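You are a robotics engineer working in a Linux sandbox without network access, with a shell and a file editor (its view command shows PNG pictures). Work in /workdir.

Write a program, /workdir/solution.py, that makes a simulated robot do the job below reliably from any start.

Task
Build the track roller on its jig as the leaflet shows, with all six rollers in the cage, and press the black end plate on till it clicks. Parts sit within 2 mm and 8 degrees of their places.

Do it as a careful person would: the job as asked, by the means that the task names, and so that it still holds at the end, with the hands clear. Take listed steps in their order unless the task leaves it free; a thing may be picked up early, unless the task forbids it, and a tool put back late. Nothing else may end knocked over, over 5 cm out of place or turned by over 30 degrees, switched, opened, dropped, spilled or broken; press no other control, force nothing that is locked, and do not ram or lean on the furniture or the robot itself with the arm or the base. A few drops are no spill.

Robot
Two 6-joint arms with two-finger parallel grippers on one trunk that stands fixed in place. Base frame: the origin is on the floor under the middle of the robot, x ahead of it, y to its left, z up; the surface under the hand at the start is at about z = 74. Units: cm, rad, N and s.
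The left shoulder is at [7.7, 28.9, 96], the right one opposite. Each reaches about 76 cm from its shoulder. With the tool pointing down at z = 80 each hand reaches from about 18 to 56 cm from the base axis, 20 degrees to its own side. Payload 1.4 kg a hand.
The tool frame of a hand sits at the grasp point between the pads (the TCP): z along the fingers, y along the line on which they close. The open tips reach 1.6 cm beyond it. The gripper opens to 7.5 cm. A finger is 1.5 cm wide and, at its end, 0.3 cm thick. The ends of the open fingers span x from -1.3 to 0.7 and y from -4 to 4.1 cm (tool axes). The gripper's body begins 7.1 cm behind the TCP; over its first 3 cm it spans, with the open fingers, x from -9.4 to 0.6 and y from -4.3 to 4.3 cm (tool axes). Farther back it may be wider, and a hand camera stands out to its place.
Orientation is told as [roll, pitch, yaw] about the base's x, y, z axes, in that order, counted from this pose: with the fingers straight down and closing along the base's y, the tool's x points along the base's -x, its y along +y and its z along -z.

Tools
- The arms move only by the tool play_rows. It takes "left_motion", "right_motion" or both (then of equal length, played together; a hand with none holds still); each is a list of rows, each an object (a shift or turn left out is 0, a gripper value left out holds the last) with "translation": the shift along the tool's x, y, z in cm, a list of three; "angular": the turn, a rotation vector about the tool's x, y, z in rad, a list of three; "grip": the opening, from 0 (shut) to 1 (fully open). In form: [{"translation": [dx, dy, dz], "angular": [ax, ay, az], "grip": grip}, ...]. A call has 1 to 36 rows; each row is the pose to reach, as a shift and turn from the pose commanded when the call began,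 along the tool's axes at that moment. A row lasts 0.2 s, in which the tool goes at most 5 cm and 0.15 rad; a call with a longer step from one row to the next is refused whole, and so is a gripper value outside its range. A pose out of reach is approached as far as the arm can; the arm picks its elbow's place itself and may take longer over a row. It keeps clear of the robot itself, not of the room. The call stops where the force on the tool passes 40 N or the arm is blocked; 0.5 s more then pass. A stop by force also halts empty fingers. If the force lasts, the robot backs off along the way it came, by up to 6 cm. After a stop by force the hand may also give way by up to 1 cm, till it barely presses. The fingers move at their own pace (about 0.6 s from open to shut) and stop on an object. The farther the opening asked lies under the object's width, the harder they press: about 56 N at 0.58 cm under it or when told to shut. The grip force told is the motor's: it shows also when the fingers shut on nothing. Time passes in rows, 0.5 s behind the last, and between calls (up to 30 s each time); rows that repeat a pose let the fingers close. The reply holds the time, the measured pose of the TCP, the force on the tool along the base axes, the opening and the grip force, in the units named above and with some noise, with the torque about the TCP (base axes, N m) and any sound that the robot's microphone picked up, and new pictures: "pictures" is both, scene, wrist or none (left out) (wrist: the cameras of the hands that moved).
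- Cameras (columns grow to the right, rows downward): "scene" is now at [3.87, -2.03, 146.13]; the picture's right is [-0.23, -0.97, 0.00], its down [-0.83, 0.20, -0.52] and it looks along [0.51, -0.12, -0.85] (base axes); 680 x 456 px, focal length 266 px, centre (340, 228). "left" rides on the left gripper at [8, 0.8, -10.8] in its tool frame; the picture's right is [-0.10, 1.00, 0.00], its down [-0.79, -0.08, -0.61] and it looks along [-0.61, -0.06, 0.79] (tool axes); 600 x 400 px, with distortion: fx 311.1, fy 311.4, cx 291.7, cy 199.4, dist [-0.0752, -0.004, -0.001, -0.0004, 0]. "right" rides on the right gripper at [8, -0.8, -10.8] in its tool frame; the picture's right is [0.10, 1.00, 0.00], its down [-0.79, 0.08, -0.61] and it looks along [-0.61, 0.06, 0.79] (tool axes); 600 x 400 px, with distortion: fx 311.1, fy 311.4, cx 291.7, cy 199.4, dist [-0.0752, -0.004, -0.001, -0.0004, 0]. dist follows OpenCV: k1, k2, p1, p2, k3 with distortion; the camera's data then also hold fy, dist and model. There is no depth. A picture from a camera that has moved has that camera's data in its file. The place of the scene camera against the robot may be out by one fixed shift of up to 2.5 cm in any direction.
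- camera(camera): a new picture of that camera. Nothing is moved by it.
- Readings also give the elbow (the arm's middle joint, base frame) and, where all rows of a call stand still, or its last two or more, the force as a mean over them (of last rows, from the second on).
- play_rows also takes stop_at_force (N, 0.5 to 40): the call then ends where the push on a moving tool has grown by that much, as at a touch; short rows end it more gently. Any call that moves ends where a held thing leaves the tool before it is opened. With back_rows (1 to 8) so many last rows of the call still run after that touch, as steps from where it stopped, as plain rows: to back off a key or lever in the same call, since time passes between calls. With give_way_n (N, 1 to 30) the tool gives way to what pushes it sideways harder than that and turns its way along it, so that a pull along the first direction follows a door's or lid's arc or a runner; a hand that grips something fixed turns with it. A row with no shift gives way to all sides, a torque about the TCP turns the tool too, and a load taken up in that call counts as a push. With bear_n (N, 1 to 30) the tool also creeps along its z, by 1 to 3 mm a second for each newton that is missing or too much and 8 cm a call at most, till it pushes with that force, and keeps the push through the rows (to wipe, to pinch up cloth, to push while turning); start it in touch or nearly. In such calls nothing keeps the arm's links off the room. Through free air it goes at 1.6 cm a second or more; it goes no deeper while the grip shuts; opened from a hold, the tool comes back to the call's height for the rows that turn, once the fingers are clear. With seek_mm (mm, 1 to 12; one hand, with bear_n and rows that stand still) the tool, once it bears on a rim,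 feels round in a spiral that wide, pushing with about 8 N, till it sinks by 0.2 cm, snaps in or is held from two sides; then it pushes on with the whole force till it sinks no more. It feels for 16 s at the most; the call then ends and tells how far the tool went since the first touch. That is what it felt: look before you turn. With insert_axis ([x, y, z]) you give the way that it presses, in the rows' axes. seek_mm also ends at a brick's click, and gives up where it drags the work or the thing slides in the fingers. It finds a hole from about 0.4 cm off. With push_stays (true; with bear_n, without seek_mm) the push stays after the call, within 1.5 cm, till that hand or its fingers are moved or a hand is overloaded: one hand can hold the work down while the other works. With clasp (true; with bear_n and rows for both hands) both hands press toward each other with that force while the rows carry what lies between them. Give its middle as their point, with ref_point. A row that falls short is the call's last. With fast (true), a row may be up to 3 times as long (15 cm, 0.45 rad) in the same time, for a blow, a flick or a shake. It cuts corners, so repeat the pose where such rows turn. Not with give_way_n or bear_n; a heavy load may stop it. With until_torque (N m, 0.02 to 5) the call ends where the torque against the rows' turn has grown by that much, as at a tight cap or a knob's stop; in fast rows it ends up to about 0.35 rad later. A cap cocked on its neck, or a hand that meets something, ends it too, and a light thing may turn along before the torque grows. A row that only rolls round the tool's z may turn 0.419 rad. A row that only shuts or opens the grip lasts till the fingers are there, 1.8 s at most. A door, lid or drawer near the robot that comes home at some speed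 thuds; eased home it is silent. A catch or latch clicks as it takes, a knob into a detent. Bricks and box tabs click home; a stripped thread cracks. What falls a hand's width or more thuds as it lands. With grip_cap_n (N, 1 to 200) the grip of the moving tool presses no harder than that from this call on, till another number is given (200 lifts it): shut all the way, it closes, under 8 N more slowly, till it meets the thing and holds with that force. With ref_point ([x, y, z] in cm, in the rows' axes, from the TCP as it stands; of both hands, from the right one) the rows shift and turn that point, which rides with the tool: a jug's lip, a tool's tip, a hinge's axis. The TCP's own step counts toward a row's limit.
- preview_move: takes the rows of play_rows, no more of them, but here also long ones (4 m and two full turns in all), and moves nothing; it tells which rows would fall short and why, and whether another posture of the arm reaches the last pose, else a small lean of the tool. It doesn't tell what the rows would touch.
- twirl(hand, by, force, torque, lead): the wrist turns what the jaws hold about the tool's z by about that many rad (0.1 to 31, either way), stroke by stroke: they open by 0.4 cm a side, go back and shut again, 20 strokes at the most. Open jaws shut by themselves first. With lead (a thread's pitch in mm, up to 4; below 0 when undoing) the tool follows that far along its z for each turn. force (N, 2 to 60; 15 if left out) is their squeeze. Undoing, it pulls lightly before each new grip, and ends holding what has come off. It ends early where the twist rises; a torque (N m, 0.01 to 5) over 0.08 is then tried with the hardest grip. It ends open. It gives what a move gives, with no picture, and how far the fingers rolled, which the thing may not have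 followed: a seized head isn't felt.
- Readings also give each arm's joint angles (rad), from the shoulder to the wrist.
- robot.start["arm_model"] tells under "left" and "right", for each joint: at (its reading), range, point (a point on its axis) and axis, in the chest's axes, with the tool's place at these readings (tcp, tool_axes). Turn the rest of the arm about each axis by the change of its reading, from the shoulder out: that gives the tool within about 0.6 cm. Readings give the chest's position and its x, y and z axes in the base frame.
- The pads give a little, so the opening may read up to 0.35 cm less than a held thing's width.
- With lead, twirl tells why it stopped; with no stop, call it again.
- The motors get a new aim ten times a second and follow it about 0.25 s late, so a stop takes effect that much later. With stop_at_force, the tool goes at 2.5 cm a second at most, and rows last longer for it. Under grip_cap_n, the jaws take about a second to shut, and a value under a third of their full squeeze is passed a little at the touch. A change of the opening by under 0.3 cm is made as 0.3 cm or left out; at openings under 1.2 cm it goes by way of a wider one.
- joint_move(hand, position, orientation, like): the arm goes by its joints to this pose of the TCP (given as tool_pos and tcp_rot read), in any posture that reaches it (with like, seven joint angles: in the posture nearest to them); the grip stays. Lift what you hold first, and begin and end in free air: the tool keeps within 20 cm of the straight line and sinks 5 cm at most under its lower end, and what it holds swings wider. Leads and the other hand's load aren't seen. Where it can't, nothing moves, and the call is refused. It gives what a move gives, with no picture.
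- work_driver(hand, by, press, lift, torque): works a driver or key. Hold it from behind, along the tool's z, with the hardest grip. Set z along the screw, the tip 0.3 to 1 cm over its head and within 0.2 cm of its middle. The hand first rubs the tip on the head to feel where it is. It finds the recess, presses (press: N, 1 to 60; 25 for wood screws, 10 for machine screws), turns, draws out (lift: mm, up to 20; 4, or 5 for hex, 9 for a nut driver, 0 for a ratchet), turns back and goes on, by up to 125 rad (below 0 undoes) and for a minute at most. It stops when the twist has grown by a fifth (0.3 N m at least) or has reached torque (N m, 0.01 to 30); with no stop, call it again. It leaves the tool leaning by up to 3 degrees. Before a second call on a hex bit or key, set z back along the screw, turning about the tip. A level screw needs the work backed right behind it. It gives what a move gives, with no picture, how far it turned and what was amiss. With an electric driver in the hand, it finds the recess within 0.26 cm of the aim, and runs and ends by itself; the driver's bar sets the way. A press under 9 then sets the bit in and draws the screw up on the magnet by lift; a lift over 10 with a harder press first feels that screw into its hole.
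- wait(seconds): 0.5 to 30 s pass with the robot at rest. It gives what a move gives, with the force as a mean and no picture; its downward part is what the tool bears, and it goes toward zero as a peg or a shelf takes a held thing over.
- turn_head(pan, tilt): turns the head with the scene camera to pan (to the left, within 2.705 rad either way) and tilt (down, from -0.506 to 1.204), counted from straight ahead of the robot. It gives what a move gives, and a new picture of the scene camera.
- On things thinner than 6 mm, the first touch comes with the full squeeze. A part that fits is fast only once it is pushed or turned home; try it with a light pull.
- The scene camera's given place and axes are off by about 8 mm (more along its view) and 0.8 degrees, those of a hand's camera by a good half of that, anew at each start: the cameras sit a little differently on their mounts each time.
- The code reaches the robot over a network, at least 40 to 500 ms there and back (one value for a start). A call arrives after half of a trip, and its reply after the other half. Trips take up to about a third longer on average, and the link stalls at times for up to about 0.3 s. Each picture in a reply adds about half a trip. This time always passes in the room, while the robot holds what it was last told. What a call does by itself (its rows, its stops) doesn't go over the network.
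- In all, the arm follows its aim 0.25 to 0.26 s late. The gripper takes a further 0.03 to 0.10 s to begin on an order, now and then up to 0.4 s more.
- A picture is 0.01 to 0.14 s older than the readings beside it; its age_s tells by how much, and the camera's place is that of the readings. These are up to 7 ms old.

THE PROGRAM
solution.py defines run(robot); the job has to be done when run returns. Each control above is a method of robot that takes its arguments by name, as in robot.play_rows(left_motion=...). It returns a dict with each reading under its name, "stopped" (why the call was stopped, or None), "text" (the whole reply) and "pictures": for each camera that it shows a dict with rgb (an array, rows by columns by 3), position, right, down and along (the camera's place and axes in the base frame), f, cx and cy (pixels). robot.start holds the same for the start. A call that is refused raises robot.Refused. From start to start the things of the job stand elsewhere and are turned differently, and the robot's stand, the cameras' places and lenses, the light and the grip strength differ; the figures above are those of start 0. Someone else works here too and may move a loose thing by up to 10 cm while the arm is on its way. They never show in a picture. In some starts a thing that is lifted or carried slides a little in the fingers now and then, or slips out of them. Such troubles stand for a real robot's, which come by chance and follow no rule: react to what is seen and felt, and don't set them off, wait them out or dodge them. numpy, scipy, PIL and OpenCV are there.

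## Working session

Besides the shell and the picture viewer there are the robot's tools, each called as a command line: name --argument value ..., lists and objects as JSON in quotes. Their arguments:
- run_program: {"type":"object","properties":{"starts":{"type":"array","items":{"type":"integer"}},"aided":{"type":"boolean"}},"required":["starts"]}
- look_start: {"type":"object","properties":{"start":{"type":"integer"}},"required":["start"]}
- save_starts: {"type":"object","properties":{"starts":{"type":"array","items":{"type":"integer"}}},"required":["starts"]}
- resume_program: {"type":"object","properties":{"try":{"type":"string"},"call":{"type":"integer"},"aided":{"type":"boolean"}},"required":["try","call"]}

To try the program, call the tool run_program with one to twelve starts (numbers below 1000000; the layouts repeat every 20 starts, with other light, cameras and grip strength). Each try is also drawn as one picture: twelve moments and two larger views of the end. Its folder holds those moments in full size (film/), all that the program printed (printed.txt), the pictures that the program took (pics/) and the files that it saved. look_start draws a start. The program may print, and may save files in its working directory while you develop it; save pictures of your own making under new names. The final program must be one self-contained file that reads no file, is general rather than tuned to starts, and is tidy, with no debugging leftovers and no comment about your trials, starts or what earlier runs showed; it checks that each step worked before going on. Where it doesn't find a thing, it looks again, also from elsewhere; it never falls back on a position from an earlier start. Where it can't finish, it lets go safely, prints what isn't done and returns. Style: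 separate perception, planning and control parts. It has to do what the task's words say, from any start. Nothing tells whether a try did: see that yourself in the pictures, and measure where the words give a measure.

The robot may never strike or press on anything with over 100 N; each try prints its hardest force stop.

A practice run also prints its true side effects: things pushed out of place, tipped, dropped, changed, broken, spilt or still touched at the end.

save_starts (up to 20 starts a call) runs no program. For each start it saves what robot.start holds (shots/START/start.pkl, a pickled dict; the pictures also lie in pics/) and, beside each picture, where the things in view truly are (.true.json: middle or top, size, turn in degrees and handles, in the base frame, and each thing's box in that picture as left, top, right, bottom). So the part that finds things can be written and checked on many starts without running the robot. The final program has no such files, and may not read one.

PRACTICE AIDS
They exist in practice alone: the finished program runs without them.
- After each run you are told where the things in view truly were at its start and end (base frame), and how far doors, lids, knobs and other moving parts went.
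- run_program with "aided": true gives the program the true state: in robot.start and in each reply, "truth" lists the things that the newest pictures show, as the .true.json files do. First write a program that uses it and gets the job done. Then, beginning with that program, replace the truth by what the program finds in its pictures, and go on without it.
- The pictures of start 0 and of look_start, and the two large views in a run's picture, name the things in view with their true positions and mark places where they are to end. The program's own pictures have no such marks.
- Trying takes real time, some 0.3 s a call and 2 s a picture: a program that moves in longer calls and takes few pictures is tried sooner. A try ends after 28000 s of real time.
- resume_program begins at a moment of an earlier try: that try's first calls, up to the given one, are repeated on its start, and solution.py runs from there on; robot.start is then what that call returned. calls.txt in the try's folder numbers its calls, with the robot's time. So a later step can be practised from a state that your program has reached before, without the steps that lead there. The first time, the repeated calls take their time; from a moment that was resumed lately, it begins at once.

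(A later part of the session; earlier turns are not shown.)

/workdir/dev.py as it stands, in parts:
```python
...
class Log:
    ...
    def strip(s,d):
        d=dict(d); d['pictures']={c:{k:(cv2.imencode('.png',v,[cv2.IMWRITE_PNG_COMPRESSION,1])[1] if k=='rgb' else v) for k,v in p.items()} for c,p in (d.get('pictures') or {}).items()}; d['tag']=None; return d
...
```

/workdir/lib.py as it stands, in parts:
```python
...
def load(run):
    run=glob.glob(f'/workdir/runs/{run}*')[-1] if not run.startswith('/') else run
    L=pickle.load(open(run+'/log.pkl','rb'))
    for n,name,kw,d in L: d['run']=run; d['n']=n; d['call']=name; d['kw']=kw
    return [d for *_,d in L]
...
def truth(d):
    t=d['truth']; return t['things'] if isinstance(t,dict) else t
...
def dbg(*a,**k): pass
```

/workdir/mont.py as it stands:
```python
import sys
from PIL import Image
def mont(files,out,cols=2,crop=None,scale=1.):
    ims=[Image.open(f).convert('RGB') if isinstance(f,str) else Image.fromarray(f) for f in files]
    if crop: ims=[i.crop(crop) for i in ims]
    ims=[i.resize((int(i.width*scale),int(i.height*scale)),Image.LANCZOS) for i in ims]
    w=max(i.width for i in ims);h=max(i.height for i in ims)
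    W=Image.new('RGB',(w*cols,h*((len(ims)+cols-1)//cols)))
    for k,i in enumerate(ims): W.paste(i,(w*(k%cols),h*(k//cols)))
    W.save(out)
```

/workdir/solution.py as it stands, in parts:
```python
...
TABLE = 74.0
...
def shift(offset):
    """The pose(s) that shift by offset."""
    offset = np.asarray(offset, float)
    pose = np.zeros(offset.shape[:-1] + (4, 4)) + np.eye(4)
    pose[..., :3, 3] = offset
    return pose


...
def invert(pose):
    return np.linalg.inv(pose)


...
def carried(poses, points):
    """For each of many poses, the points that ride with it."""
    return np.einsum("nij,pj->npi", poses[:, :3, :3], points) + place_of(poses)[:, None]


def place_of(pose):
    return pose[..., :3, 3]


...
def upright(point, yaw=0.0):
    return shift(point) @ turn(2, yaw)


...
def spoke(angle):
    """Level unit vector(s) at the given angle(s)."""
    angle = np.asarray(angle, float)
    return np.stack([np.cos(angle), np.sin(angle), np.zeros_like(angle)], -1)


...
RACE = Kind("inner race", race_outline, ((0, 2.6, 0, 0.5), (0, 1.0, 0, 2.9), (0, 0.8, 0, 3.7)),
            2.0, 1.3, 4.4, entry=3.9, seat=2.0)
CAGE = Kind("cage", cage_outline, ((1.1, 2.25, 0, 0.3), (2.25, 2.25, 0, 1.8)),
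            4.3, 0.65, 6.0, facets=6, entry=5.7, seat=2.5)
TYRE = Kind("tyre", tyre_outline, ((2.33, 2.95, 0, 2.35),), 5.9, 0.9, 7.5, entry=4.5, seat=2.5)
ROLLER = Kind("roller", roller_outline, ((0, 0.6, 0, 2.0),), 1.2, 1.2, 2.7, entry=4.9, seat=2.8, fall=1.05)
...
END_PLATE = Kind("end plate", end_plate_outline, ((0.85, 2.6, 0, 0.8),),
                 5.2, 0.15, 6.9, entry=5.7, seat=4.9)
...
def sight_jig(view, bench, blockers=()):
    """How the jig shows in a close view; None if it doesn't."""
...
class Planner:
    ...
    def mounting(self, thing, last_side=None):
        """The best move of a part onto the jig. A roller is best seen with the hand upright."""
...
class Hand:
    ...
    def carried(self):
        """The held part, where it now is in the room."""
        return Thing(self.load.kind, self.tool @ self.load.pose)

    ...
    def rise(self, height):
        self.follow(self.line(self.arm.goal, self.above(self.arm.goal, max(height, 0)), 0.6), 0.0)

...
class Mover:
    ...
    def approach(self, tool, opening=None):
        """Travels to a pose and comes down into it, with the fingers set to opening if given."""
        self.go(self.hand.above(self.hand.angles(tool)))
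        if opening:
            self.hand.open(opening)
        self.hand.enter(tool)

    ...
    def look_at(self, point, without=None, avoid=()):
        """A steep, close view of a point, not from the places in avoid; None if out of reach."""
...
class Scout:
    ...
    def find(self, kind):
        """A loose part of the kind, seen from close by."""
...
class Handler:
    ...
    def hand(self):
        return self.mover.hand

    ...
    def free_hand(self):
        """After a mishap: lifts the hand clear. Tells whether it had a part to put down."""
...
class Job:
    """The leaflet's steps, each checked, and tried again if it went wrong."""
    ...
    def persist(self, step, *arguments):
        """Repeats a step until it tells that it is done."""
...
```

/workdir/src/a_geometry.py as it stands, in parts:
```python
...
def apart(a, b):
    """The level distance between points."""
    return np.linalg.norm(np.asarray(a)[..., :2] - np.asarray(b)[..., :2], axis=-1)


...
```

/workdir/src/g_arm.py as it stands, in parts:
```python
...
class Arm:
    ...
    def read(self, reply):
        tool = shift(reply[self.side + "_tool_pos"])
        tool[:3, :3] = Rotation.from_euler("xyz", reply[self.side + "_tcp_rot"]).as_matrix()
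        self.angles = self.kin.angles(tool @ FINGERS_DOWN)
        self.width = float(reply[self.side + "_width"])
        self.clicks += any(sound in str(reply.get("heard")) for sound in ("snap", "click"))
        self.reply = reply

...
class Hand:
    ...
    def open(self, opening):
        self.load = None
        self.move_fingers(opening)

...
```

```bash
cd /workdir && cat src/c_jig.py dev.py show.py replay.py lib.py ed.py mk.sh ev.py
```

```text
# ======================================================================================
# Perception: the jig
# ======================================================================================

PLATE_TOP = TABLE + 0.8
PLATE_HALF = (4.55, 5.15)
WASHER = np.array([3.5, 4.1, 0.0])


def spot_jig(view, middle, reach):
    """The jig's rough pose (at the table's level), or None: a blue plate with a dark
    boss, on bare wood."""
    grid = Grid(middle, reach, 0.3)
    pixels = view.pixels(grid.points(PLATE_TOP))
    hue, light = view.sample(view.hue, pixels), view.sample(view.light, pixels)
    seen = view.shows(pixels)
    blue = ramp(hue, 0.7, 0.95) * seen
    wood = ramp(-np.abs(hue), -0.45, -0.25) * ramp(light, 0.2, 0.4) * seen
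    boss = grid.mean_over(ramp(hue, 0.9, 1.3) + wood, lambda x, y: np.hypot(x, y) < 1.7, 2)
    best = (0.2, None)
    for yaw in np.radians(np.arange(-90, 90, 5)):
        def beyond(x, y):
            along, across = x * np.cos(yaw) + y * np.sin(yaw), y * np.cos(yaw) - x * np.sin(yaw)
            return np.maximum(np.abs(along) - PLATE_HALF[0], np.abs(across) - PLATE_HALF[1])
        inside = grid.mean_over(
            blue, lambda x, y: ramp(-beyond(x, y), -0.3, 0.3) * (np.hypot(x, y) > 3.3), 9)
        around = grid.mean_over(
            wood - blue, lambda x, y: ramp(-np.abs(beyond(x, y) - 0.8), -1.0, -0.4), 9)
        score = inside * np.maximum(around, 0) * (1 - boss)
        cell = np.unravel_index(np.argmax(score), score.shape)
        if score[cell] > best[0]:
            best = (score[cell], upright(np.r_[grid.xy[cell], TABLE], yaw))
    return best[1]


JIG_BODY = ((0, 2.1, 0.8, 1.9), (0, 0.45, 1.9, 3.8))


def jig_outline(eye):
    edges = [ring_edge(eye, 2.176, 0.8, "near", COOL, 1, 60),
             ring_edge(eye, 2.176, 1.92, "far", COOL, 1, 60)]
    for out, along, (depth, half) in ((X, Y, PLATE_HALF), (Y, X, PLATE_HALF[::-1])):
        for way in (out, -out):
            middle = way * (depth + 0.063 * (eye @ way > depth)) + 0.8 * Z
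            ends = 0.94 * half * along
            edges.append(line_edge(middle - ends, middle + ends, way, COOL, -1, 26))
    for washer in WASHER * [(1, 1, 0), (1, -1, 0), (-1, 1, 0), (-1, -1, 0)]:
        edges += [ring_edge(eye, 0.85, 0.8, "near", HUE, 1, 16, washer),
                  ring_edge(eye, 0.85, 0.97, "far", HUE, 1, 16, washer)]
    return np.vstack(edges)


def find_jig(view):
    """The jig's pose in a view of the whole bench, or None."""
    rough = spot_jig(view, (42, 0), 32)
    if rough is None:
        return None
    fitter = OutlineFitter(view, jig_outline, JIG_BODY)
    fit = max((fitter.fit(rough @ turn(2, angle), [1, 1, 1.2, 0.01, 0.01, 0.1], windows=(2, 2, 1.5, 1.5))
               for angle in (0, np.pi / 2)), key=lambda fit: fit.support)
    return fit.pose if fit.support > 0.55 else None


def sight_jig_roughly(view, jig, anywhere):
    """How the jig shows to a camera whose pose is only roughly known; None if it doesn't."""
    guess = spot_jig(view, place_of(jig), 14) if anywhere else jig
    if guess is None:
        return None
    guess = upright(place_of(guess), heading_of(jig) + wrap(heading_of(guess) - heading_of(jig), np.pi / 2))
    fit = OutlineFitter(view, jig_outline, JIG_BODY).fit(
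        guess, [2, 2, 1.5, 0.06, 0.06, 0.08], 2.0, (-1, 0, 1), (8, 6, 4, 3, 2, 2))
    return fit if fit.support > 0.6 else None

# ======================================================================================
# Perception: the robot itself
# ======================================================================================

TIP = 1.6
TIP_FRONT, TIP_BACK = 0.6, -0.5
FULL_OPENING = 7.5
PLATFORM, PLATFORM_TOP = 16.0, 85.5


def finger_back(z):
    """The x of a finger's slanted edge."""
    return np.interp(z, [-4.7, -3.8, -2.7, TIP], [-9.4, -6.45, -4.95, TIP_BACK])


def finger_thickness(z):
    return np.interp(z, [-6.0, -2.0, TIP], [2.6, 1.0, 0.3])


def hand_blocker(tool, width, margin=0.15):
    """Tells of points whether they lie in the hand."""
    to_local = invert(tool)

    def contains(points):
        x, y, z = np.moveaxis(carry(to_local, points), -1, 0)
        depth = np.abs(y) - width / 2
        finger = ((z < TIP + margin) & (x > finger_back(z) - 1.5 * margin) & (depth > -margin)
                  & (depth < finger_thickness(z) + margin))
        return (x < TIP_FRONT + margin) & (finger | (z < -5.2) & (np.abs(y) < 7))
    return contains


def off_platform(points):
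    """How far points of the base frame keep from the slab that carries the arms."""
    return beyond_box(points[..., ::2] - (0, PLATFORM_TOP - 2.75), (PLATFORM, 2.75))


def fingers_outline(eye):
    edges = []
    for out in (Y, -Y):
        front, back = (x * X + out * FULL_OPENING / 2 + TIP * Z for x in (TIP_FRONT, TIP_BACK))
        corner = front + 0.3 * out
        edges += [line_edge(front, back, -out, LIGHT, 1, 8),
                  line_edge(back, back + [-2.3, 0, -2.23] + 0.075 * out, -out, LIGHT, 1, 8),
                  line_edge(front + 0.07 * out, corner - 0.07 * out, X, LIGHT, 1, 5),
                  line_edge(corner, corner + 0.27 * out - 1.5 * Z, out, LIGHT, 1, 10)]
    return np.vstack(edges)


def find_fingers(pictures, mount):
    """The camera's true pose on the tool, from pictures of the open fingers, or None."""
    blend = dict(pictures[0], rgb=np.mean([picture["rgb"] for picture in pictures], axis=0))
    fit = OutlineFitter(View(blend, mount), fingers_outline).fit(
        np.eye(4), [0.5, 0.5, 0.5, 0.005, 0.005, 0.005], 1.6, np.arange(-1.2, 1.3, 0.3),
        (4, 3, 2, 2, 2))
    return invert(fit.pose) @ mount if fit.support > 0.7 else None


class ArmModel:
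    """Where a tool truly is at given motor angles, as learned from sights of the jig.

    The errors are, in order: joint offsets (6), joint sag under gravity (6), a shift of
    the arm's base (3), and a turn of the camera on its mount about the fingertips (3).
    origin: where the base frame lies in the room, going by the tool's readings.
    """

    USUAL = np.r_[np.zeros(9), 0.009, 0.006, np.zeros(7)]
    SPREAD = np.r_[0.02, 0.015, 0.02, 0.045, 0.035, 0.045, 1e-4, 0.001, 0.002, 0.005, 0.007, 1e-4,
                   1.8, 1.5, 0.5, 0.005, 0.005, 0.005]
    PLAY = np.diag(np.square([0.07, 0.07, 0.04, 0.004, 0.004, 0.004]))

    def __init__(self, kin, mount):
        self.kin, self.bare_mount = kin, mount
        self.errors = self.USUAL.copy()
        self.sights, self.origin = [], np.zeros(3)

    def mount(self, errors=None):
        swivel = (self.errors if errors is None else errors)[15:]
        return shift(TIP * Z) @ nudge(np.r_[0, 0, 0, swivel]) @ shift(-TIP * Z) @ self.bare_mount

    def bend(self, angles, errors, torques=None):
        torques = self.kin.weight_torques(angles) if torques is None else torques
        return errors[:6] + errors[6:12] * torques

    def tool(self, angles):
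        return shift(self.errors[12:15]) @ self.kin.tool(angles + self.bend(angles, self.errors))

    def camera(self, angles):
        return self.tool(angles) @ self.mount()

    def angles(self, tool):
        """The motor angles that truly put the tool at the given pose(s)."""
        true = self.kin.angles(shift(-self.errors[12:15]) @ tool)
        return true - self.bend(true - self.errors[:6], self.errors)

    def in_platform(self, points):
        return off_platform(points - self.origin) < 0.2

    def on_base(self, tools, points):
        """Where points that ride with the tool poses are in the base frame: truly, and as
        the motors reckon."""
        return np.stack([carried(tools, points) - self.origin,
                         carried(self.kin.tool(self.angles(tools)), points)])

    def learn(self, angles, jig, fit):
        """Takes in that the camera, posed by this model, saw the jig as fit says."""
        weight = np.linalg.cholesky(np.linalg.inv(fit.doubt + self.PLAY)).T
        self.sights.append((angles, invert(self.camera(angles)) @ fit.pose, weight))
        angles, seen, weights = (np.array(column) for column in zip(*self.sights))
        torques = self.kin.weight_torques(angles)

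        def misfit(scaled):
            errors = self.USUAL + scaled * self.SPREAD
            tools = self.kin.tool(angles + self.bend(angles, errors, torques))
            off = invert(jig) @ shift(errors[12:15]) @ tools @ self.mount(errors) @ seen
            steps = np.c_[place_of(off), Rotation.from_matrix(off[:, :3, :3]).as_rotvec()]
            return np.r_[np.einsum("nij,nj->ni", weights, steps).ravel(), scaled]
        best = least_squares(misfit, (self.errors - self.USUAL) / self.SPREAD, loss="soft_l1",
                             f_scale=2.5)
        self.errors = self.USUAL + best.x * self.SPREAD
        self.origin = place_of(self.tool(angles) - self.kin.tool(angles)).mean(0)

import pickle, time, traceback
np.set_printoptions(precision=2,suppress=True,linewidth=170)
class Log:
    def __init__(s,robot):
        s.r=robot; s.start=robot.start; s.Refused=robot.Refused; s.n=0; s.log=[(0,'start',{},s.strip(robot.start))]; s.lines=[]
    def strip(s,d):
        d=dict(d); d['pictures']={c:{k:(cv2.imencode('.png',v,[cv2.IMWRITE_PNG_COMPRESSION,1])[1] if k=='rgb' else v) for k,v in p.items()} for c,p in (d.get('pictures') or {}).items()}; d['tag']=None; return d
    def __getattr__(s,n):
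        def f(*a,**kw):
            s.n+=1; d=getattr(s.r,n)(*a,**kw); s.log.append((s.n,n,kw,s.strip(d)))
            if d.get('stopped'): dbg('STOPPED',d['stopped'])
            return d
        return f
def fmt(a):
    if isinstance(a,(float,np.floating)): return '%.2f'%a
    if isinstance(a,(list,tuple)): return '['+' '.join(fmt(x) for x in a)+']'
    if isinstance(a,np.ndarray): return '['+' '.join('%.1f'%x for x in a.ravel())+']'
    return str(a)
def dbg(*a,**kw):
    d=LOG.log[-1][3]
    if 'fits' in kw: d.setdefault('fits',[]).extend(kw.pop('fits'))
    d.update(kw)
    if a: LOG.lines.append('%d '%LOG.n+' '.join(fmt(x) for x in a))
job_run=run
def run(robot):
    global LOG
    LOG=Log(robot)
    try: job_run(LOG)
    except Exception: dbg(traceback.format_exc()); print(traceback.format_exc()[-600:])
    finally:
        pickle.dump(LOG.log,open('log.pkl','wb')); open('dbg.txt','w').write('\n'.join(LOG.lines)+'\n')
# usage: show.py run n1 n2 ... [-s halfsize cm] : crops round the TCP with fitted outlines
from lib import *
KINDS={k.name:k for k in PARTS+(FALLEN_ROLLER,)}
def crop(d,half=4.5,px=440,lines=True,at=None):
    p=pic(d); v=View(p,d['pose'],[hand_blocker(d['tool'],d['width']+0.1)]); uv=[]
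    for name,pose in (d.get('fits',[]) if lines else []):
        o,b=(jig_outline,JIG_BODY) if name=='jig' else (prongs_outline,()) if name=='prongs' else (KINDS[name].outline,KINDS[name].core)
        uv.append(OutlineFitter(v,o,b).lay_out(pose)[1])
    P=carry(d['tool'],[0,0,3]) if at is None else at; c=v.pixels(P); k=311/np.linalg.norm(v.eye-P)*half
    return label(draw(p['rgb'],uv,box=(*(c-k),*(c+k)),sc=px/2/k,rad=14),(d['run'][-12:],d['n']))
if __name__=='__main__':
    a=sys.argv[1:]; half=4.5; px=440; lines='-n' not in a; a=[x for x in a if x!='-n']
    if '-s' in a: i=a.index('-s'); half=float(a[i+1]); del a[i:i+2]
    if '-p' in a: i=a.index('-p'); px=int(a[i+1]); del a[i:i+2]
    L=load(a[0]); ims=[]
    for n in a[1:]:
        d=[d for d in L if d['n']<=int(n) and 'pose' in d and d['pictures']][-1]; ims.append(crop(d,half,px,lines))
    mont(ims,'a.png',min(len(ims),1760//px))
# replay(run, upto) -> namespace of that run's solution.py, with its Job at call upto
import glob,pickle,cv2,sys,types,os,numpy as np
class End(BaseException): pass
def replay(run,upto=10**9):
    run=glob.glob(f'/workdir/runs/{run}*')[-1]; L=[d for *_,d in pickle.load(open(run+'/log.pkl','rb'))]
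    def full(d):
        d=dict(d); d['pictures']={c:dict(p,rgb=cv2.imdecode(p['rgb'],1)) for c,p in d['pictures'].items()}; return d
    class R:
        start=full(L[0]); n=0; Refused=Exception
        def __getattr__(s,name):
            def f(**k):
                s.n+=1
                if s.n>upto or s.n>=len(L): raise End()
                return full(L[s.n])
            return f
    m=types.ModuleType('sol'); sys.modules['sol']=m; exec(compile(open(run+'/solution.py').read(),'sol','exec'),m.__dict__)
    m.dbg=lambda *a,**k:None; init=m.Job.__init__
    def keep(s,r): m.job=s; init(s,r)
    m.Job.__init__=keep
    try: m.job_run(R())
    except End: pass
    return m
def adopt(m,ns):
    """rebuild bench and planner of replayed module m with the classes of namespace ns"""
    K={k.name:k for k in ns['PARTS']+(ns['FALLEN_ROLLER'],)}; T=lambda t:ns['Thing'](K[t.kind.name],t.pose,t.score,t.sure)
    B=ns['Bench'].__new__(ns['Bench']); B.__dict__.update(m.job.bench.__dict__); B.loose=[T(t) for t in B.loose]; B.built=[T(t) for t in B.built]; B.refuted=[(T(t),e) for t,e in B.refuted]
    M={}
    for s,h in m.job.mover.hands.items():
        M[s]=ns['ArmModel'].__new__(ns['ArmModel']); M[s].__dict__.update(h.model.__dict__); q=np.array([x[0] for x in M[s].sights]); M[s].origin=(M[s].tool(q)-M[s].kin.tool(q))[:,:3,3].mean(0)
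    return B,ns['Planner'](B,M)
import glob,pickle,json,sys,time
from PIL import Image
from mont import mont
for f in sorted(glob.glob('/workdir/src/*.py')): exec(compile(open(f).read(),f,'exec'))
np.set_printoptions(precision=3,suppress=True,linewidth=170)
def load(run):
    run=glob.glob(f'/workdir/runs/{run}*')[-1] if not run.startswith('/') else run
    L=pickle.load(open(run+'/log.pkl','rb'))
    for n,name,kw,d in L: d['run']=run; d['n']=n; d['call']=name; d['kw']=kw
    return [d for *_,d in L]
def pic(d,cam=None):
    cam=cam or list(d['pictures'])[0]; p=dict(d['pictures'][cam]); p['rgb']=cv2.imdecode(p['rgb'],1) if 'rgb' in p else np.array(Image.open(sorted(glob.glob(d['run']+'/pics/*scene.png'))[-1]).convert('RGB')); return p
def grey(a,lo,hi): return np.repeat((255*ramp(a,lo,hi)).astype(np.uint8)[...,None],3,2)
def draw(rgb,uvs,box=None,sc=3,cols=((255,0,0),(0,255,0),(255,0,255),(0,255,255),(255,255,0)),gain=1,rad=16):
    x0,y0,x1,y1=[int(v) for v in (box if box is not None else (0,0,rgb.shape[1],rgb.shape[0]))]
    M=np.array([[sc,0,-sc*x0],[0,sc,-sc*y0]],float)
    im=cv2.warpAffine((255*(rgb/255.)**(1/gain)).astype(np.uint8),M,(int((x1-x0)*sc),int((y1-y0)*sc)),flags=cv2.INTER_CUBIC)
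    for k,uv in enumerate(uvs):
        for u in np.reshape(uv,(-1,2)):
            if np.all(np.abs(u)<5000): cv2.circle(im,(int(round((u[0]-x0)*sc*16)),int(round((u[1]-y0)*sc*16))),rad,cols[k%len(cols)],-1,cv2.LINE_AA,4)
    return im
def label(im,t):
    im=np.ascontiguousarray(im); cv2.putText(im,str(t),(3,14),0,0.45,(0,0,0),3); cv2.putText(im,str(t),(3,14),0,0.45,(255,255,0),1); return im
RUNS=sorted(glob.glob('/workdir/runs/01[12]_*'))
def readq(K,d,side):
    T=shift(d[side+'_tool_pos']); T[:3,:3]=Rotation.from_euler('xyz',d[side+'_tcp_rot']).as_matrix(); return K.angles(T@FINGERS_DOWN)
def truth(d):
    t=d['truth']; return t['things'] if isinstance(t,dict) else t
def hovers():
    CAL=pickle.load(open('/workdir/cal.pkl','rb'))
    for run in RUNS:
        L=load(run); b=[t for d in L if 'truth' in d for t in truth(d) if t['name']=='roller block'][0]
        J=upright(np.r_[b['centre'][:2],74],np.radians(b['yaw']+90))@shift([1.5,13.5,0])
        if run.endswith('103'): J=upright([33.8,-1.5,74])
        to=CAL[run]['jig']@invert(J)
        for d in L:
            if isinstance(d['tag'],tuple) and d['pictures']:
                side=list(d['pictures'])[0]; K=Kinematics(L[0],side); A=ArmModel(K,CAL[run][side][0]); A.errors=CAL[run][side][1]; q=readq(K,d,side); p=pic(d)
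                ts=[t for t in truth(d) if t['name']==d['tag'][1] and apart(t['centre'],d['tag'][2])<0.5]
                if not ts: continue
                t=ts[0]; foot=carry(to,np.r_[t['centre'][:2],74.8 if t['foot_top_z'][0]>74.5 else 74])
                yield dict(run=run[-3:],side=side,p=p,view=View(p,A.camera(q)),tool=A.tool(q),name=t['name']+(' lying' if t['tilt']>45 else ''),foot=foot,yaw=np.radians(t['yaw'])+heading_of(to),jig=CAL[run]['jig'],n=d['n'])
def dbg(*a,**k): pass
import os; os.chdir('/workdir')
def sub(f,a,b,cnt=1):
    f='src/'+[x for x in sorted(os.listdir('src')) if x.startswith(f)][0]
    s=open(f).read(); assert a in s,(f,a); open(f,'w').write(s.replace(a,b,cnt))
def between(f,a,b,new):
    f='src/'+[x for x in sorted(os.listdir('src')) if x.startswith(f)][0]
    s=open(f).read(); i=s.index(a); j=s.index(b,i) if b else len(s); open(f,'w').write(s[:i]+new+s[j:])
cd /workdir; cat src/*.py dev.py > solution.py; python -c "import solution" && mkdir -p bak && tar czf bak/src_$(date +%d%H%M%S).tgz src
# usage: ev.py runprefix : condensed events
import sys,glob,re
for r in sorted(glob.glob(f'/workdir/runs/{sys.argv[1]}*')):
    print('==',r.split('/')[-1],open(r+'/printed.txt').read().strip()[-200:])
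    for l in open(r+'/dbg.txt'):
        if re.search(sys.argv[2] if len(sys.argv)>2 else 'MISHAP|STOP|felt|Trace|Error|down',l): print('  ',l.rstrip()[:int(sys.argv[3]) if len(sys.argv)>3 else 150])
```

```bash
cd /workdir && sed -n 1,80p runs/025_start144/dbg.txt | cut -c1-170; python show.py 025_start144 83 84 90 95 99 103 -s 7 -p 560
```

```text
34 calibrated right 10 [0.3 0.6 0.6 0.4 0.4 0.1]
66 calibrated left 10 [0.3 0.4 0.3 0.3 0.3 0.1]
71 recognise inner race [47.0 -27.6 74.0] 0.99 [[1.00 [0.0 -0.6 0.0]]]
71 locate inner race 0.99 1.00 [-0.2 1.9 -0.0]
71 TAKE inner race [47.0 -28.0 74.0] right 1.00 [0.0 8.0] [40.0 8.0]
75 locate inner race 0.91 0.92 [-1.0 -0.8 -0.0]
75   off [2.5 0.6 4.8]
77 locate inner race 0.88 0.93 [0.1 0.2 -0.0]
77   off [-0.6 -0.5 -0.0]
79   shut 2.02 [0.1 -0.4 -0.4]
80 load 0.91 0.79 [-0.4 0.1 -0.1 -0.3 -0.0 -0.0]
84 jig 0.85 0.61 [-0.1 0.3 -0.3 0.4 -0.1 -0.1]
84 load 0.75 0.79 [0.1 -0.1 -0.4 -0.3 0.6 0.0]
84 jig 0.86 0.61 [-0.1 0.2 -0.3 0.4 -0.1 -0.1]
84   off [-2.3 -0.9 31.7]
85 STOPPED stopped in row 6 (right hand): the held thing left the tool; the commanded pose is now the measured one
85 MISHAP the inner race left the fingers
90 jig 0.78 0.96 [-1.2 -0.4 0.0 -0.1 0.4 -0.0]
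90 jig 0.79 0.96 [-0.7 -0.3 0.0 -0.1 0.3 -0.0]
90 work inner race 0.00 0.17 1.00 [0.8 -0.5 -1.5 0.1 1.0 0.0]
90 work inner race 1.14 0.29 1.00 [1.2 0.1 7.6 0.1 3.2 0.0]
90 work inner race 1.90 0.20 1.00 [1.4 0.5 18.7 -0.0 2.1 0.0]
95 jig 0.80 1.00 [0.4 0.7 -0.5 -0.1 0.2 0.1]
95 jig 0.80 1.00 [0.2 0.6 -0.4 -0.1 0.2 0.1]
95 work inner race 0.00 0.35 1.00 [0.3 0.3 -0.5 0.1 -0.2 -0.0]
95 work inner race 1.14 0.27 1.00 [0.6 -1.4 10.4 0.2 2.7 -0.0]
95 work inner race 1.90 0.34 1.00 [-1.5 -1.3 19.5 4.0 -1.3 -0.0]
99 jig 0.77 0.88 [-0.7 -0.6 0.7 -0.1 0.2 -0.1]
99 jig 0.77 0.88 [-0.5 -0.4 0.6 -0.1 0.2 -0.1]
99 work inner race 0.00 0.24 0.94 [-0.7 -0.6 -0.0 0.9 1.2 0.0]
99 work inner race 1.14 0.19 0.94 [-1.1 -0.1 10.7 0.8 -0.6 0.0]
99 work inner race 1.90 0.22 0.93 [-1.5 0.9 20.2 -0.6 -1.5 0.0]
103 jig 0.81 0.97 [-0.6 -0.2 -0.1 -0.2 0.3 0.0]
103 recognise inner race [36.5 -6.3 74.8] 1.00 []
109 jig 0.70 0.73 [0.6 -2.5 -0.2 -0.2 -0.2 0.0]
125 jig 0.78 0.64 [-0.5 0.9 0.8 0.1 0.3 -0.1]
138 jig 0.97 0.53 [0.1 0.5 1.0 -0.0 0.1 -0.0]
142 jig 0.82 0.98 [-0.8 0.5 0.9 0.4 0.7 -0.0]
200 recognise inner race [48.6 24.0 74.0] 0.89 [[0.61 [0.8 0.2 0.0]]]
200 locate inner race 0.23 1.00 [-5.7 -1.0 -0.0]
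204 MISHAP the left arm was stopped: out of reach
208 MISHAP the left arm was stopped: out of reach
214 MISHAP the left arm was stopped: out of reach
221 recognise inner race [19.0 40.8 74.0] 0.87 []
226 recognise inner race [19.4 -42.0 74.0] 0.85 []
232 recognise inner race [48.2 29.2 74.0] 0.77 []
245 jig 0.69 0.82 [-2.8 0.7 -0.0 0.1 -0.0 -0.1]
253 jig 0.76 0.80 [-1.1 -0.7 0.2 -0.2 -0.0 0.1]
257 jig 0.81 0.68 [-0.8 1.7 -2.4 0.2 0.3 -0.1]
266 jig 0.97 0.54 [0.1 0.4 0.7 -0.1 0.1 0.0]
270 jig 0.82 0.98 [-0.6 0.4 0.7 0.3 0.7 -0.1]
328 recognise inner race [19.0 41.2 74.0] 0.86 []
333 recognise inner race [19.4 -42.4 74.0] 0.86 []
338 recognise inner race [48.2 34.0 74.0] 0.51 []
343 recognise inner race [48.6 24.0 74.0] 0.80 []
347 jig 0.81 0.78 [-1.9 1.7 -3.7 -0.1 -0.0 0.1]
347 recognise inner race [48.6 30.4 74.0] 0.77 []
351 recognise inner race [54.4 22.8 74.0] 0.68 [[0.85 [-1.2 1.2 0.0]]]
351 locate inner race 0.22 1.00 [0.1 2.3 -0.0]
356 recognise inner race [46.8 34.8 74.0] 0.67 []
361 recognise inner race [20.0 -47.8 74.0] 0.37 []
366 recognise inner race [49.0 29.0 74.0] 0.65 []
370 jig 0.69 0.97 [-0.2 0.6 0.7 -0.3 0.8 0.1]
370 recognise inner race [48.0 24.0 74.0] 0.49 [[0.95 [-1.0 1.0 0.0]]]
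370 locate inner race 0.23 0.94 [-1.8 -7.1 0.0]
374 recognise inner race [47.0 25.0 74.0] 0.95 [[0.58 [1.4 -1.2 0.0]]]
374 locate inner race 0.28 1.00 [0.4 5.4 0.0]
```

View /workdir/a.png

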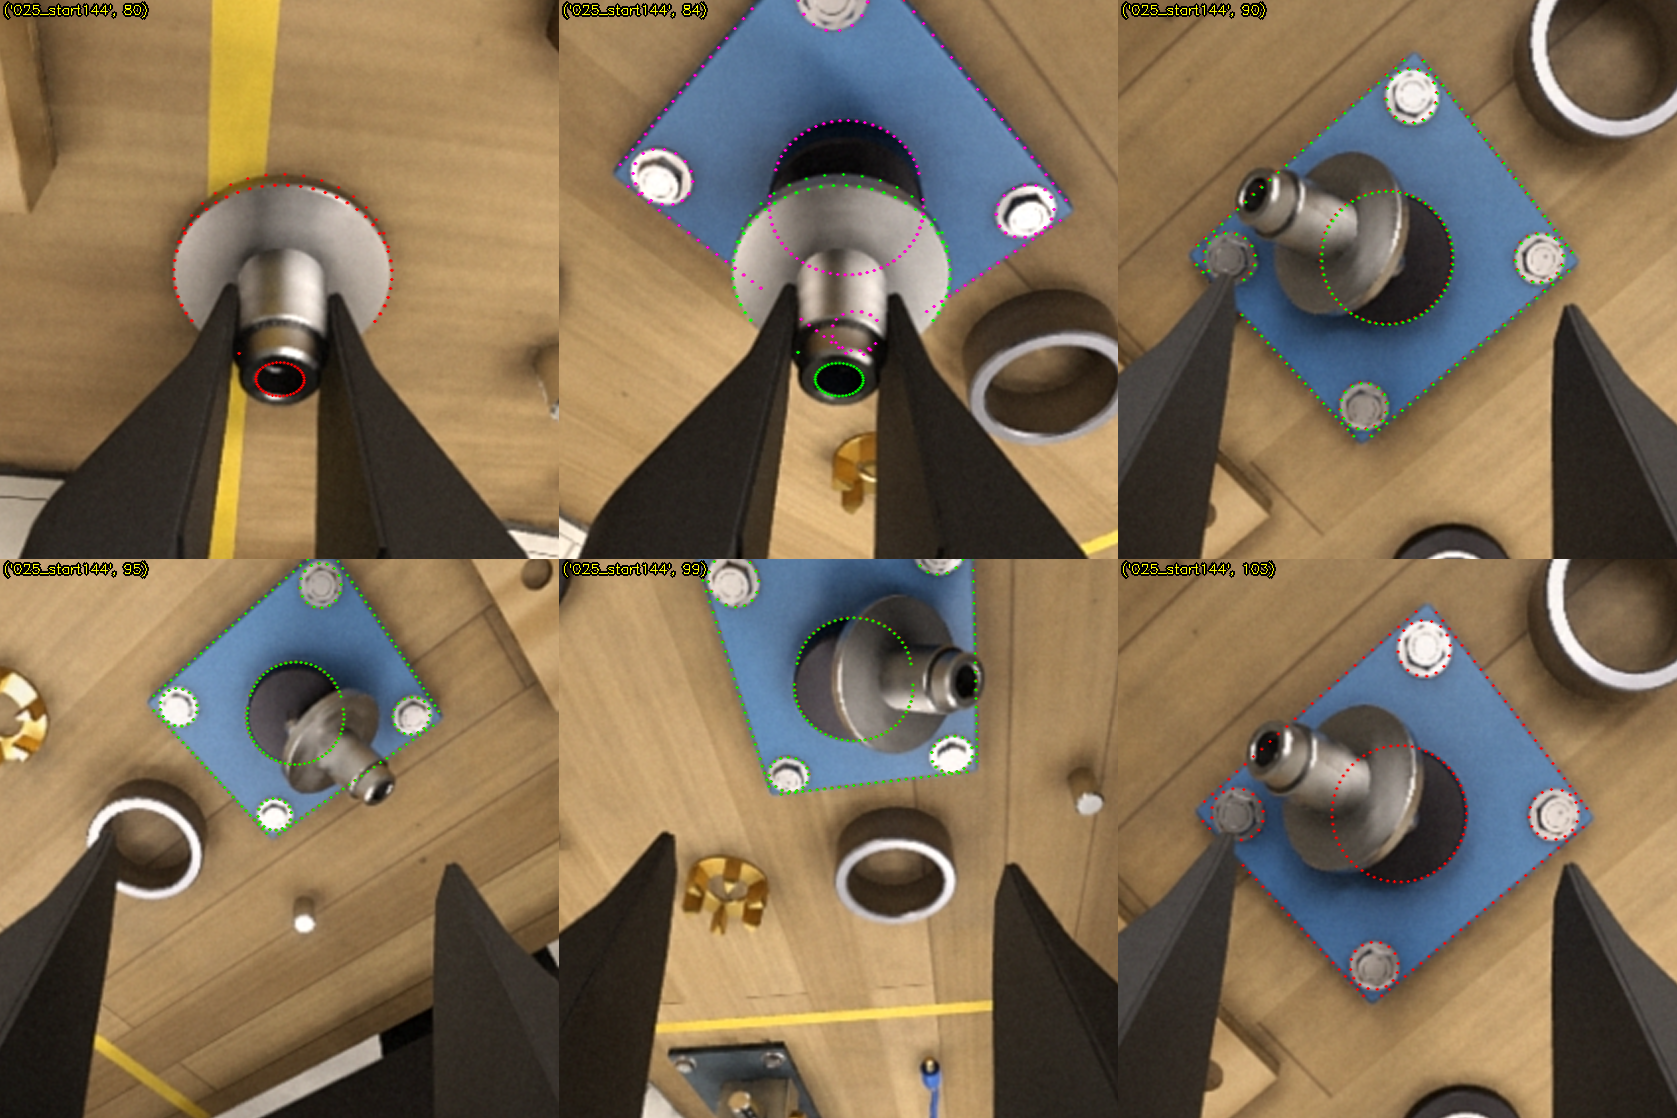

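```bash
cd /workdir && cat > t40.py <<'EOF'
from lib import *
import re
for r in sorted(glob.glob('/workdir/runs/0[12]*')):
    try: lines=open(r+'/dbg.txt').read().split('\n')
    except: continue
    ev=[int(l.split()[0]) for l in lines if 'left the tool' in l and 'STOPPED' in l]
    if not ev: continue
    L=load(r)
    for n in ev:
        d=L[n]; side=[k for k in d['kw'] if k.endswith('motion')][0][:-7]
        take=[l for l in lines if ' TAKE ' in l and int(l.split()[0])<n]
        name=' '.join(take[-1].split('[')[0].split()[2:]) if take else '?'
        after=[t for e in L[n:n+25] if 'truth' in e for t in truth(e) if t['name'].split()[-1] in name or name.split()[-1] in t['name']]
        P=np.array(d[side+'_tool_pos'])
        after=[t for t in after if 'block' not in t['name']]
        t=min(after,key=lambda t:apart(t['centre'],P)) if after else None
        print(r[-12:],n,name,'tcp z %.1f'%P[2], t and (t['name'],round(float(apart(t['centre'],P)),1),t['centre'][2],t.get('tilt')),'|',open(r+'/printed.txt').read().strip()[-40:])
EOF
python t40.py; ls runs | wc -l; python - <<'EOF'
from lib import *
L=load('025_start144')
for t in truth(L[90]): print(t)
EOF
```

```text
019_start107 493 end plate tcp z 81.0 ('black end plate', 6.1, 74.4, 0) | The track roller is built.
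022_start110 155 cage tcp z 78.4 ('brass cage', 0.1, 74.9, 0) | The track roller is built.
022_start119 327 roller tcp z 80.4 ('bearing roller', 2.9, 74.6, 90) | The track roller is built.
022_start119 466 end plate tcp z 79.7 ('black end plate', 3.3, 74.4, 0) | The track roller is built.
023_start108 131 cage tcp z 78.5 ('brass cage', 1.6, 76.9, 0) | The track roller is built.
023_start108 418 roller tcp z 82.6 ('bearing roller', 3.9, 77.8, 0) | The track roller is built.
024_start134 288 roller tcp z 80.1 ('bearing roller', 0.8, 75.0, 0) | The track roller is built.
025_start125 423 end plate tcp z 80.4 ('black end plate', 0.4, 74.8, 10) | The track roller is built.
025_start144 85 inner race tcp z 83.8 ('flanged inner race', 3.1, 77.9, 43) | ge, 1 x tyre, 6 x roller, 1 x end plate.
70
{'name': 'flanged inner race', 'centre': [31.1, -7.6, 77.9], 'size': [5.2, 5.2, 3.7], 'yaw': -100.0, 'tilt': 43, 'foot_top_z': [74.0, 81.7]}
{'name': 'brass cage', 'centre': [42.4, 4.7, 74.9], 'size': [4.5, 4.5, 1.8], 'yaw': 153.0, 'tilt': 0, 'foot_top_z': [74.0, 75.8]}
{'name': 'steel tyre', 'centre': [33.3, 3.6, 75.2], 'size': [5.9, 5.9, 2.4], 'yaw': 74.0, 'tilt': 0, 'foot_top_z': [74.0, 76.3]}
{'name': 'bearing roller', 'centre': [16.6, -13.6, 75.0], 'size': [1.2, 1.2, 2.0], 'yaw': 175.0, 'tilt': 0, 'foot_top_z': [74.0, 76.0]}
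{'name': 'bearing roller', 'centre': [51.2, -17.0, 75.0], 'size': [1.2, 1.2, 2.0], 'yaw': 131.0, 'tilt': 0, 'foot_top_z': [74.0, 76.0]}
{'name': 'bearing roller', 'centre': [32.1, -27.1, 75.0], 'size': [1.2, 1.2, 2.0], 'yaw': -135.0, 'tilt': 0, 'foot_top_z': [74.0, 76.0]}
{'name': 'bearing roller', 'centre': [50.4, -0.2, 75.0], 'size': [1.2, 1.2, 2.0], 'yaw': 174.0, 'tilt': 0, 'foot_top_z': [74.0, 76.0]}
{'name': 'bearing roller', 'centre': [46.1, -20.5, 75.0], 'size': [1.2, 1.2, 2.0], 'yaw': 173.0, 'tilt': 0, 'foot_top_z': [74.0, 76.0]}
{'name': 'bearing roller', 'centre': [24.6, 0.2, 75.0], 'size': [1.2, 1.2, 2.0], 'yaw': -124.0, 'tilt': 0, 'foot_top_z': [74.0, 76.0]}
{'name': 'black end plate', 'centre': [45.3, -13.0, 74.4], 'size': [5.2, 5.2, 0.8], 'yaw': -12.0, 'tilt': 0, 'foot_top_z': [74.0, 74.8]}
{'name': 'roller block', 'centre': [32.3, -20.0, 74.6], 'size': [8.0, 11.6, 1.2], 'yaw': -90.0, 'tilt': 0, 'foot_top_z': [74.0, 75.2]}
{'name': 'green steel type', 'centre': [34.9, -35.3, 77.0], 'size': [1.4, 1.4, 4.8], 'yaw': -90.0, 'tilt': 0, 'foot_top_z': [74.6, 79.4]}
{'name': 'purple steel type', 'centre': [39.7, -35.3, 77.0], 'size': [1.4, 1.4, 4.8], 'yaw': -90.0, 'tilt': 0, 'foot_top_z': [74.6, 79.4]}
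{'name': 'red hose plug', 'centre': [28.4, 41.9, 74.7], 'size': [1.5, 1.5, 4.6], 'yaw': -180.0, 'tilt': 90, 'foot_top_z': [73.9, 75.6]}
{'name': 'type block', 'centre': [37.3, -37.5, 75.1], 'size': [8.4, 8.8, 2.2], 'yaw': -90.0, 'tilt': 0, 'foot_top_z': [74.0, 76.2]}
{'name': 'leaflet', 'centre': [67.3, -3.8, 87.3], 'size': [42.0, 19.3, 26.5], 'yaw': -102.0, 'tilt': 0, 'foot_top_z': [74.0, 100.5]}
```

```bash
cd /workdir && cat > dev_data.py <<'EOF'

def job_run(robot):
    rng=np.random.default_rng(int(abs(sum(robot.start['left_tool_pos'])*1000+sum(robot.start['right_tool_pos'])*77700)))
    job=Job(robot); H=job.handler; B=job.bench
    which=[RACE,CAGE,TYRE,ROLLER][int(rng.integers(4))]
    job.persist(job.calibrate); job.persist(job.clear_jig)
    def drop(kind):
        thing=job.scout.find(kind); move=job.planner.mounting(thing,job.mover.side)
        if move.side is None: return
        H.take(thing,move); hand=H.hand
        goal=upright(place_of(move.goal),move.put[0])
        off=rng.uniform(0.3,1.5 if kind is ROLLER else 3.0)*spoke(rng.uniform(0,6.3))+(TABLE+kind.entry+rng.uniform(0.7,3.0)-goal[2,3])*Z
        job.mover.approach(shift(off)@goal@invert(hand.load.pose))
        at=hand.carried.foot; hand.open(kind.opening); hand.rise(2.5); dbg('DROPPED',kind.name,off,at,drop=(kind.name,at))
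        eyes=[]
        for _ in range(4):
            view=job.mover.look_at(B.axis+3*Z,avoid=eyes); eyes.append(view.eye); jig=sight_jig(view,B)
            dbg(insp=dict(kind=kind.name,at=at,jig=B.jig,tied=jig and B.jig@invert(jig.pose)@view.pose,built=[(t.kind.name,t.pose) for t in B.built]))
    for kind in (RACE,CAGE,TYRE):
        if kind is which: return drop(kind)
        job.persist(job.mount,kind)
    for k in range(5):
        try:
            if k%2==0: drop(ROLLER)
            else: job.persist(job.mount,ROLLER)
        except (Mishap,Stuck) as e: dbg('X',e); H.free_hand()
    drop(END_PLATE)
EOF
cat src/*.py dev.py dev_data.py > solution.py; python -c "import solution"
```

```text
(no output)
```

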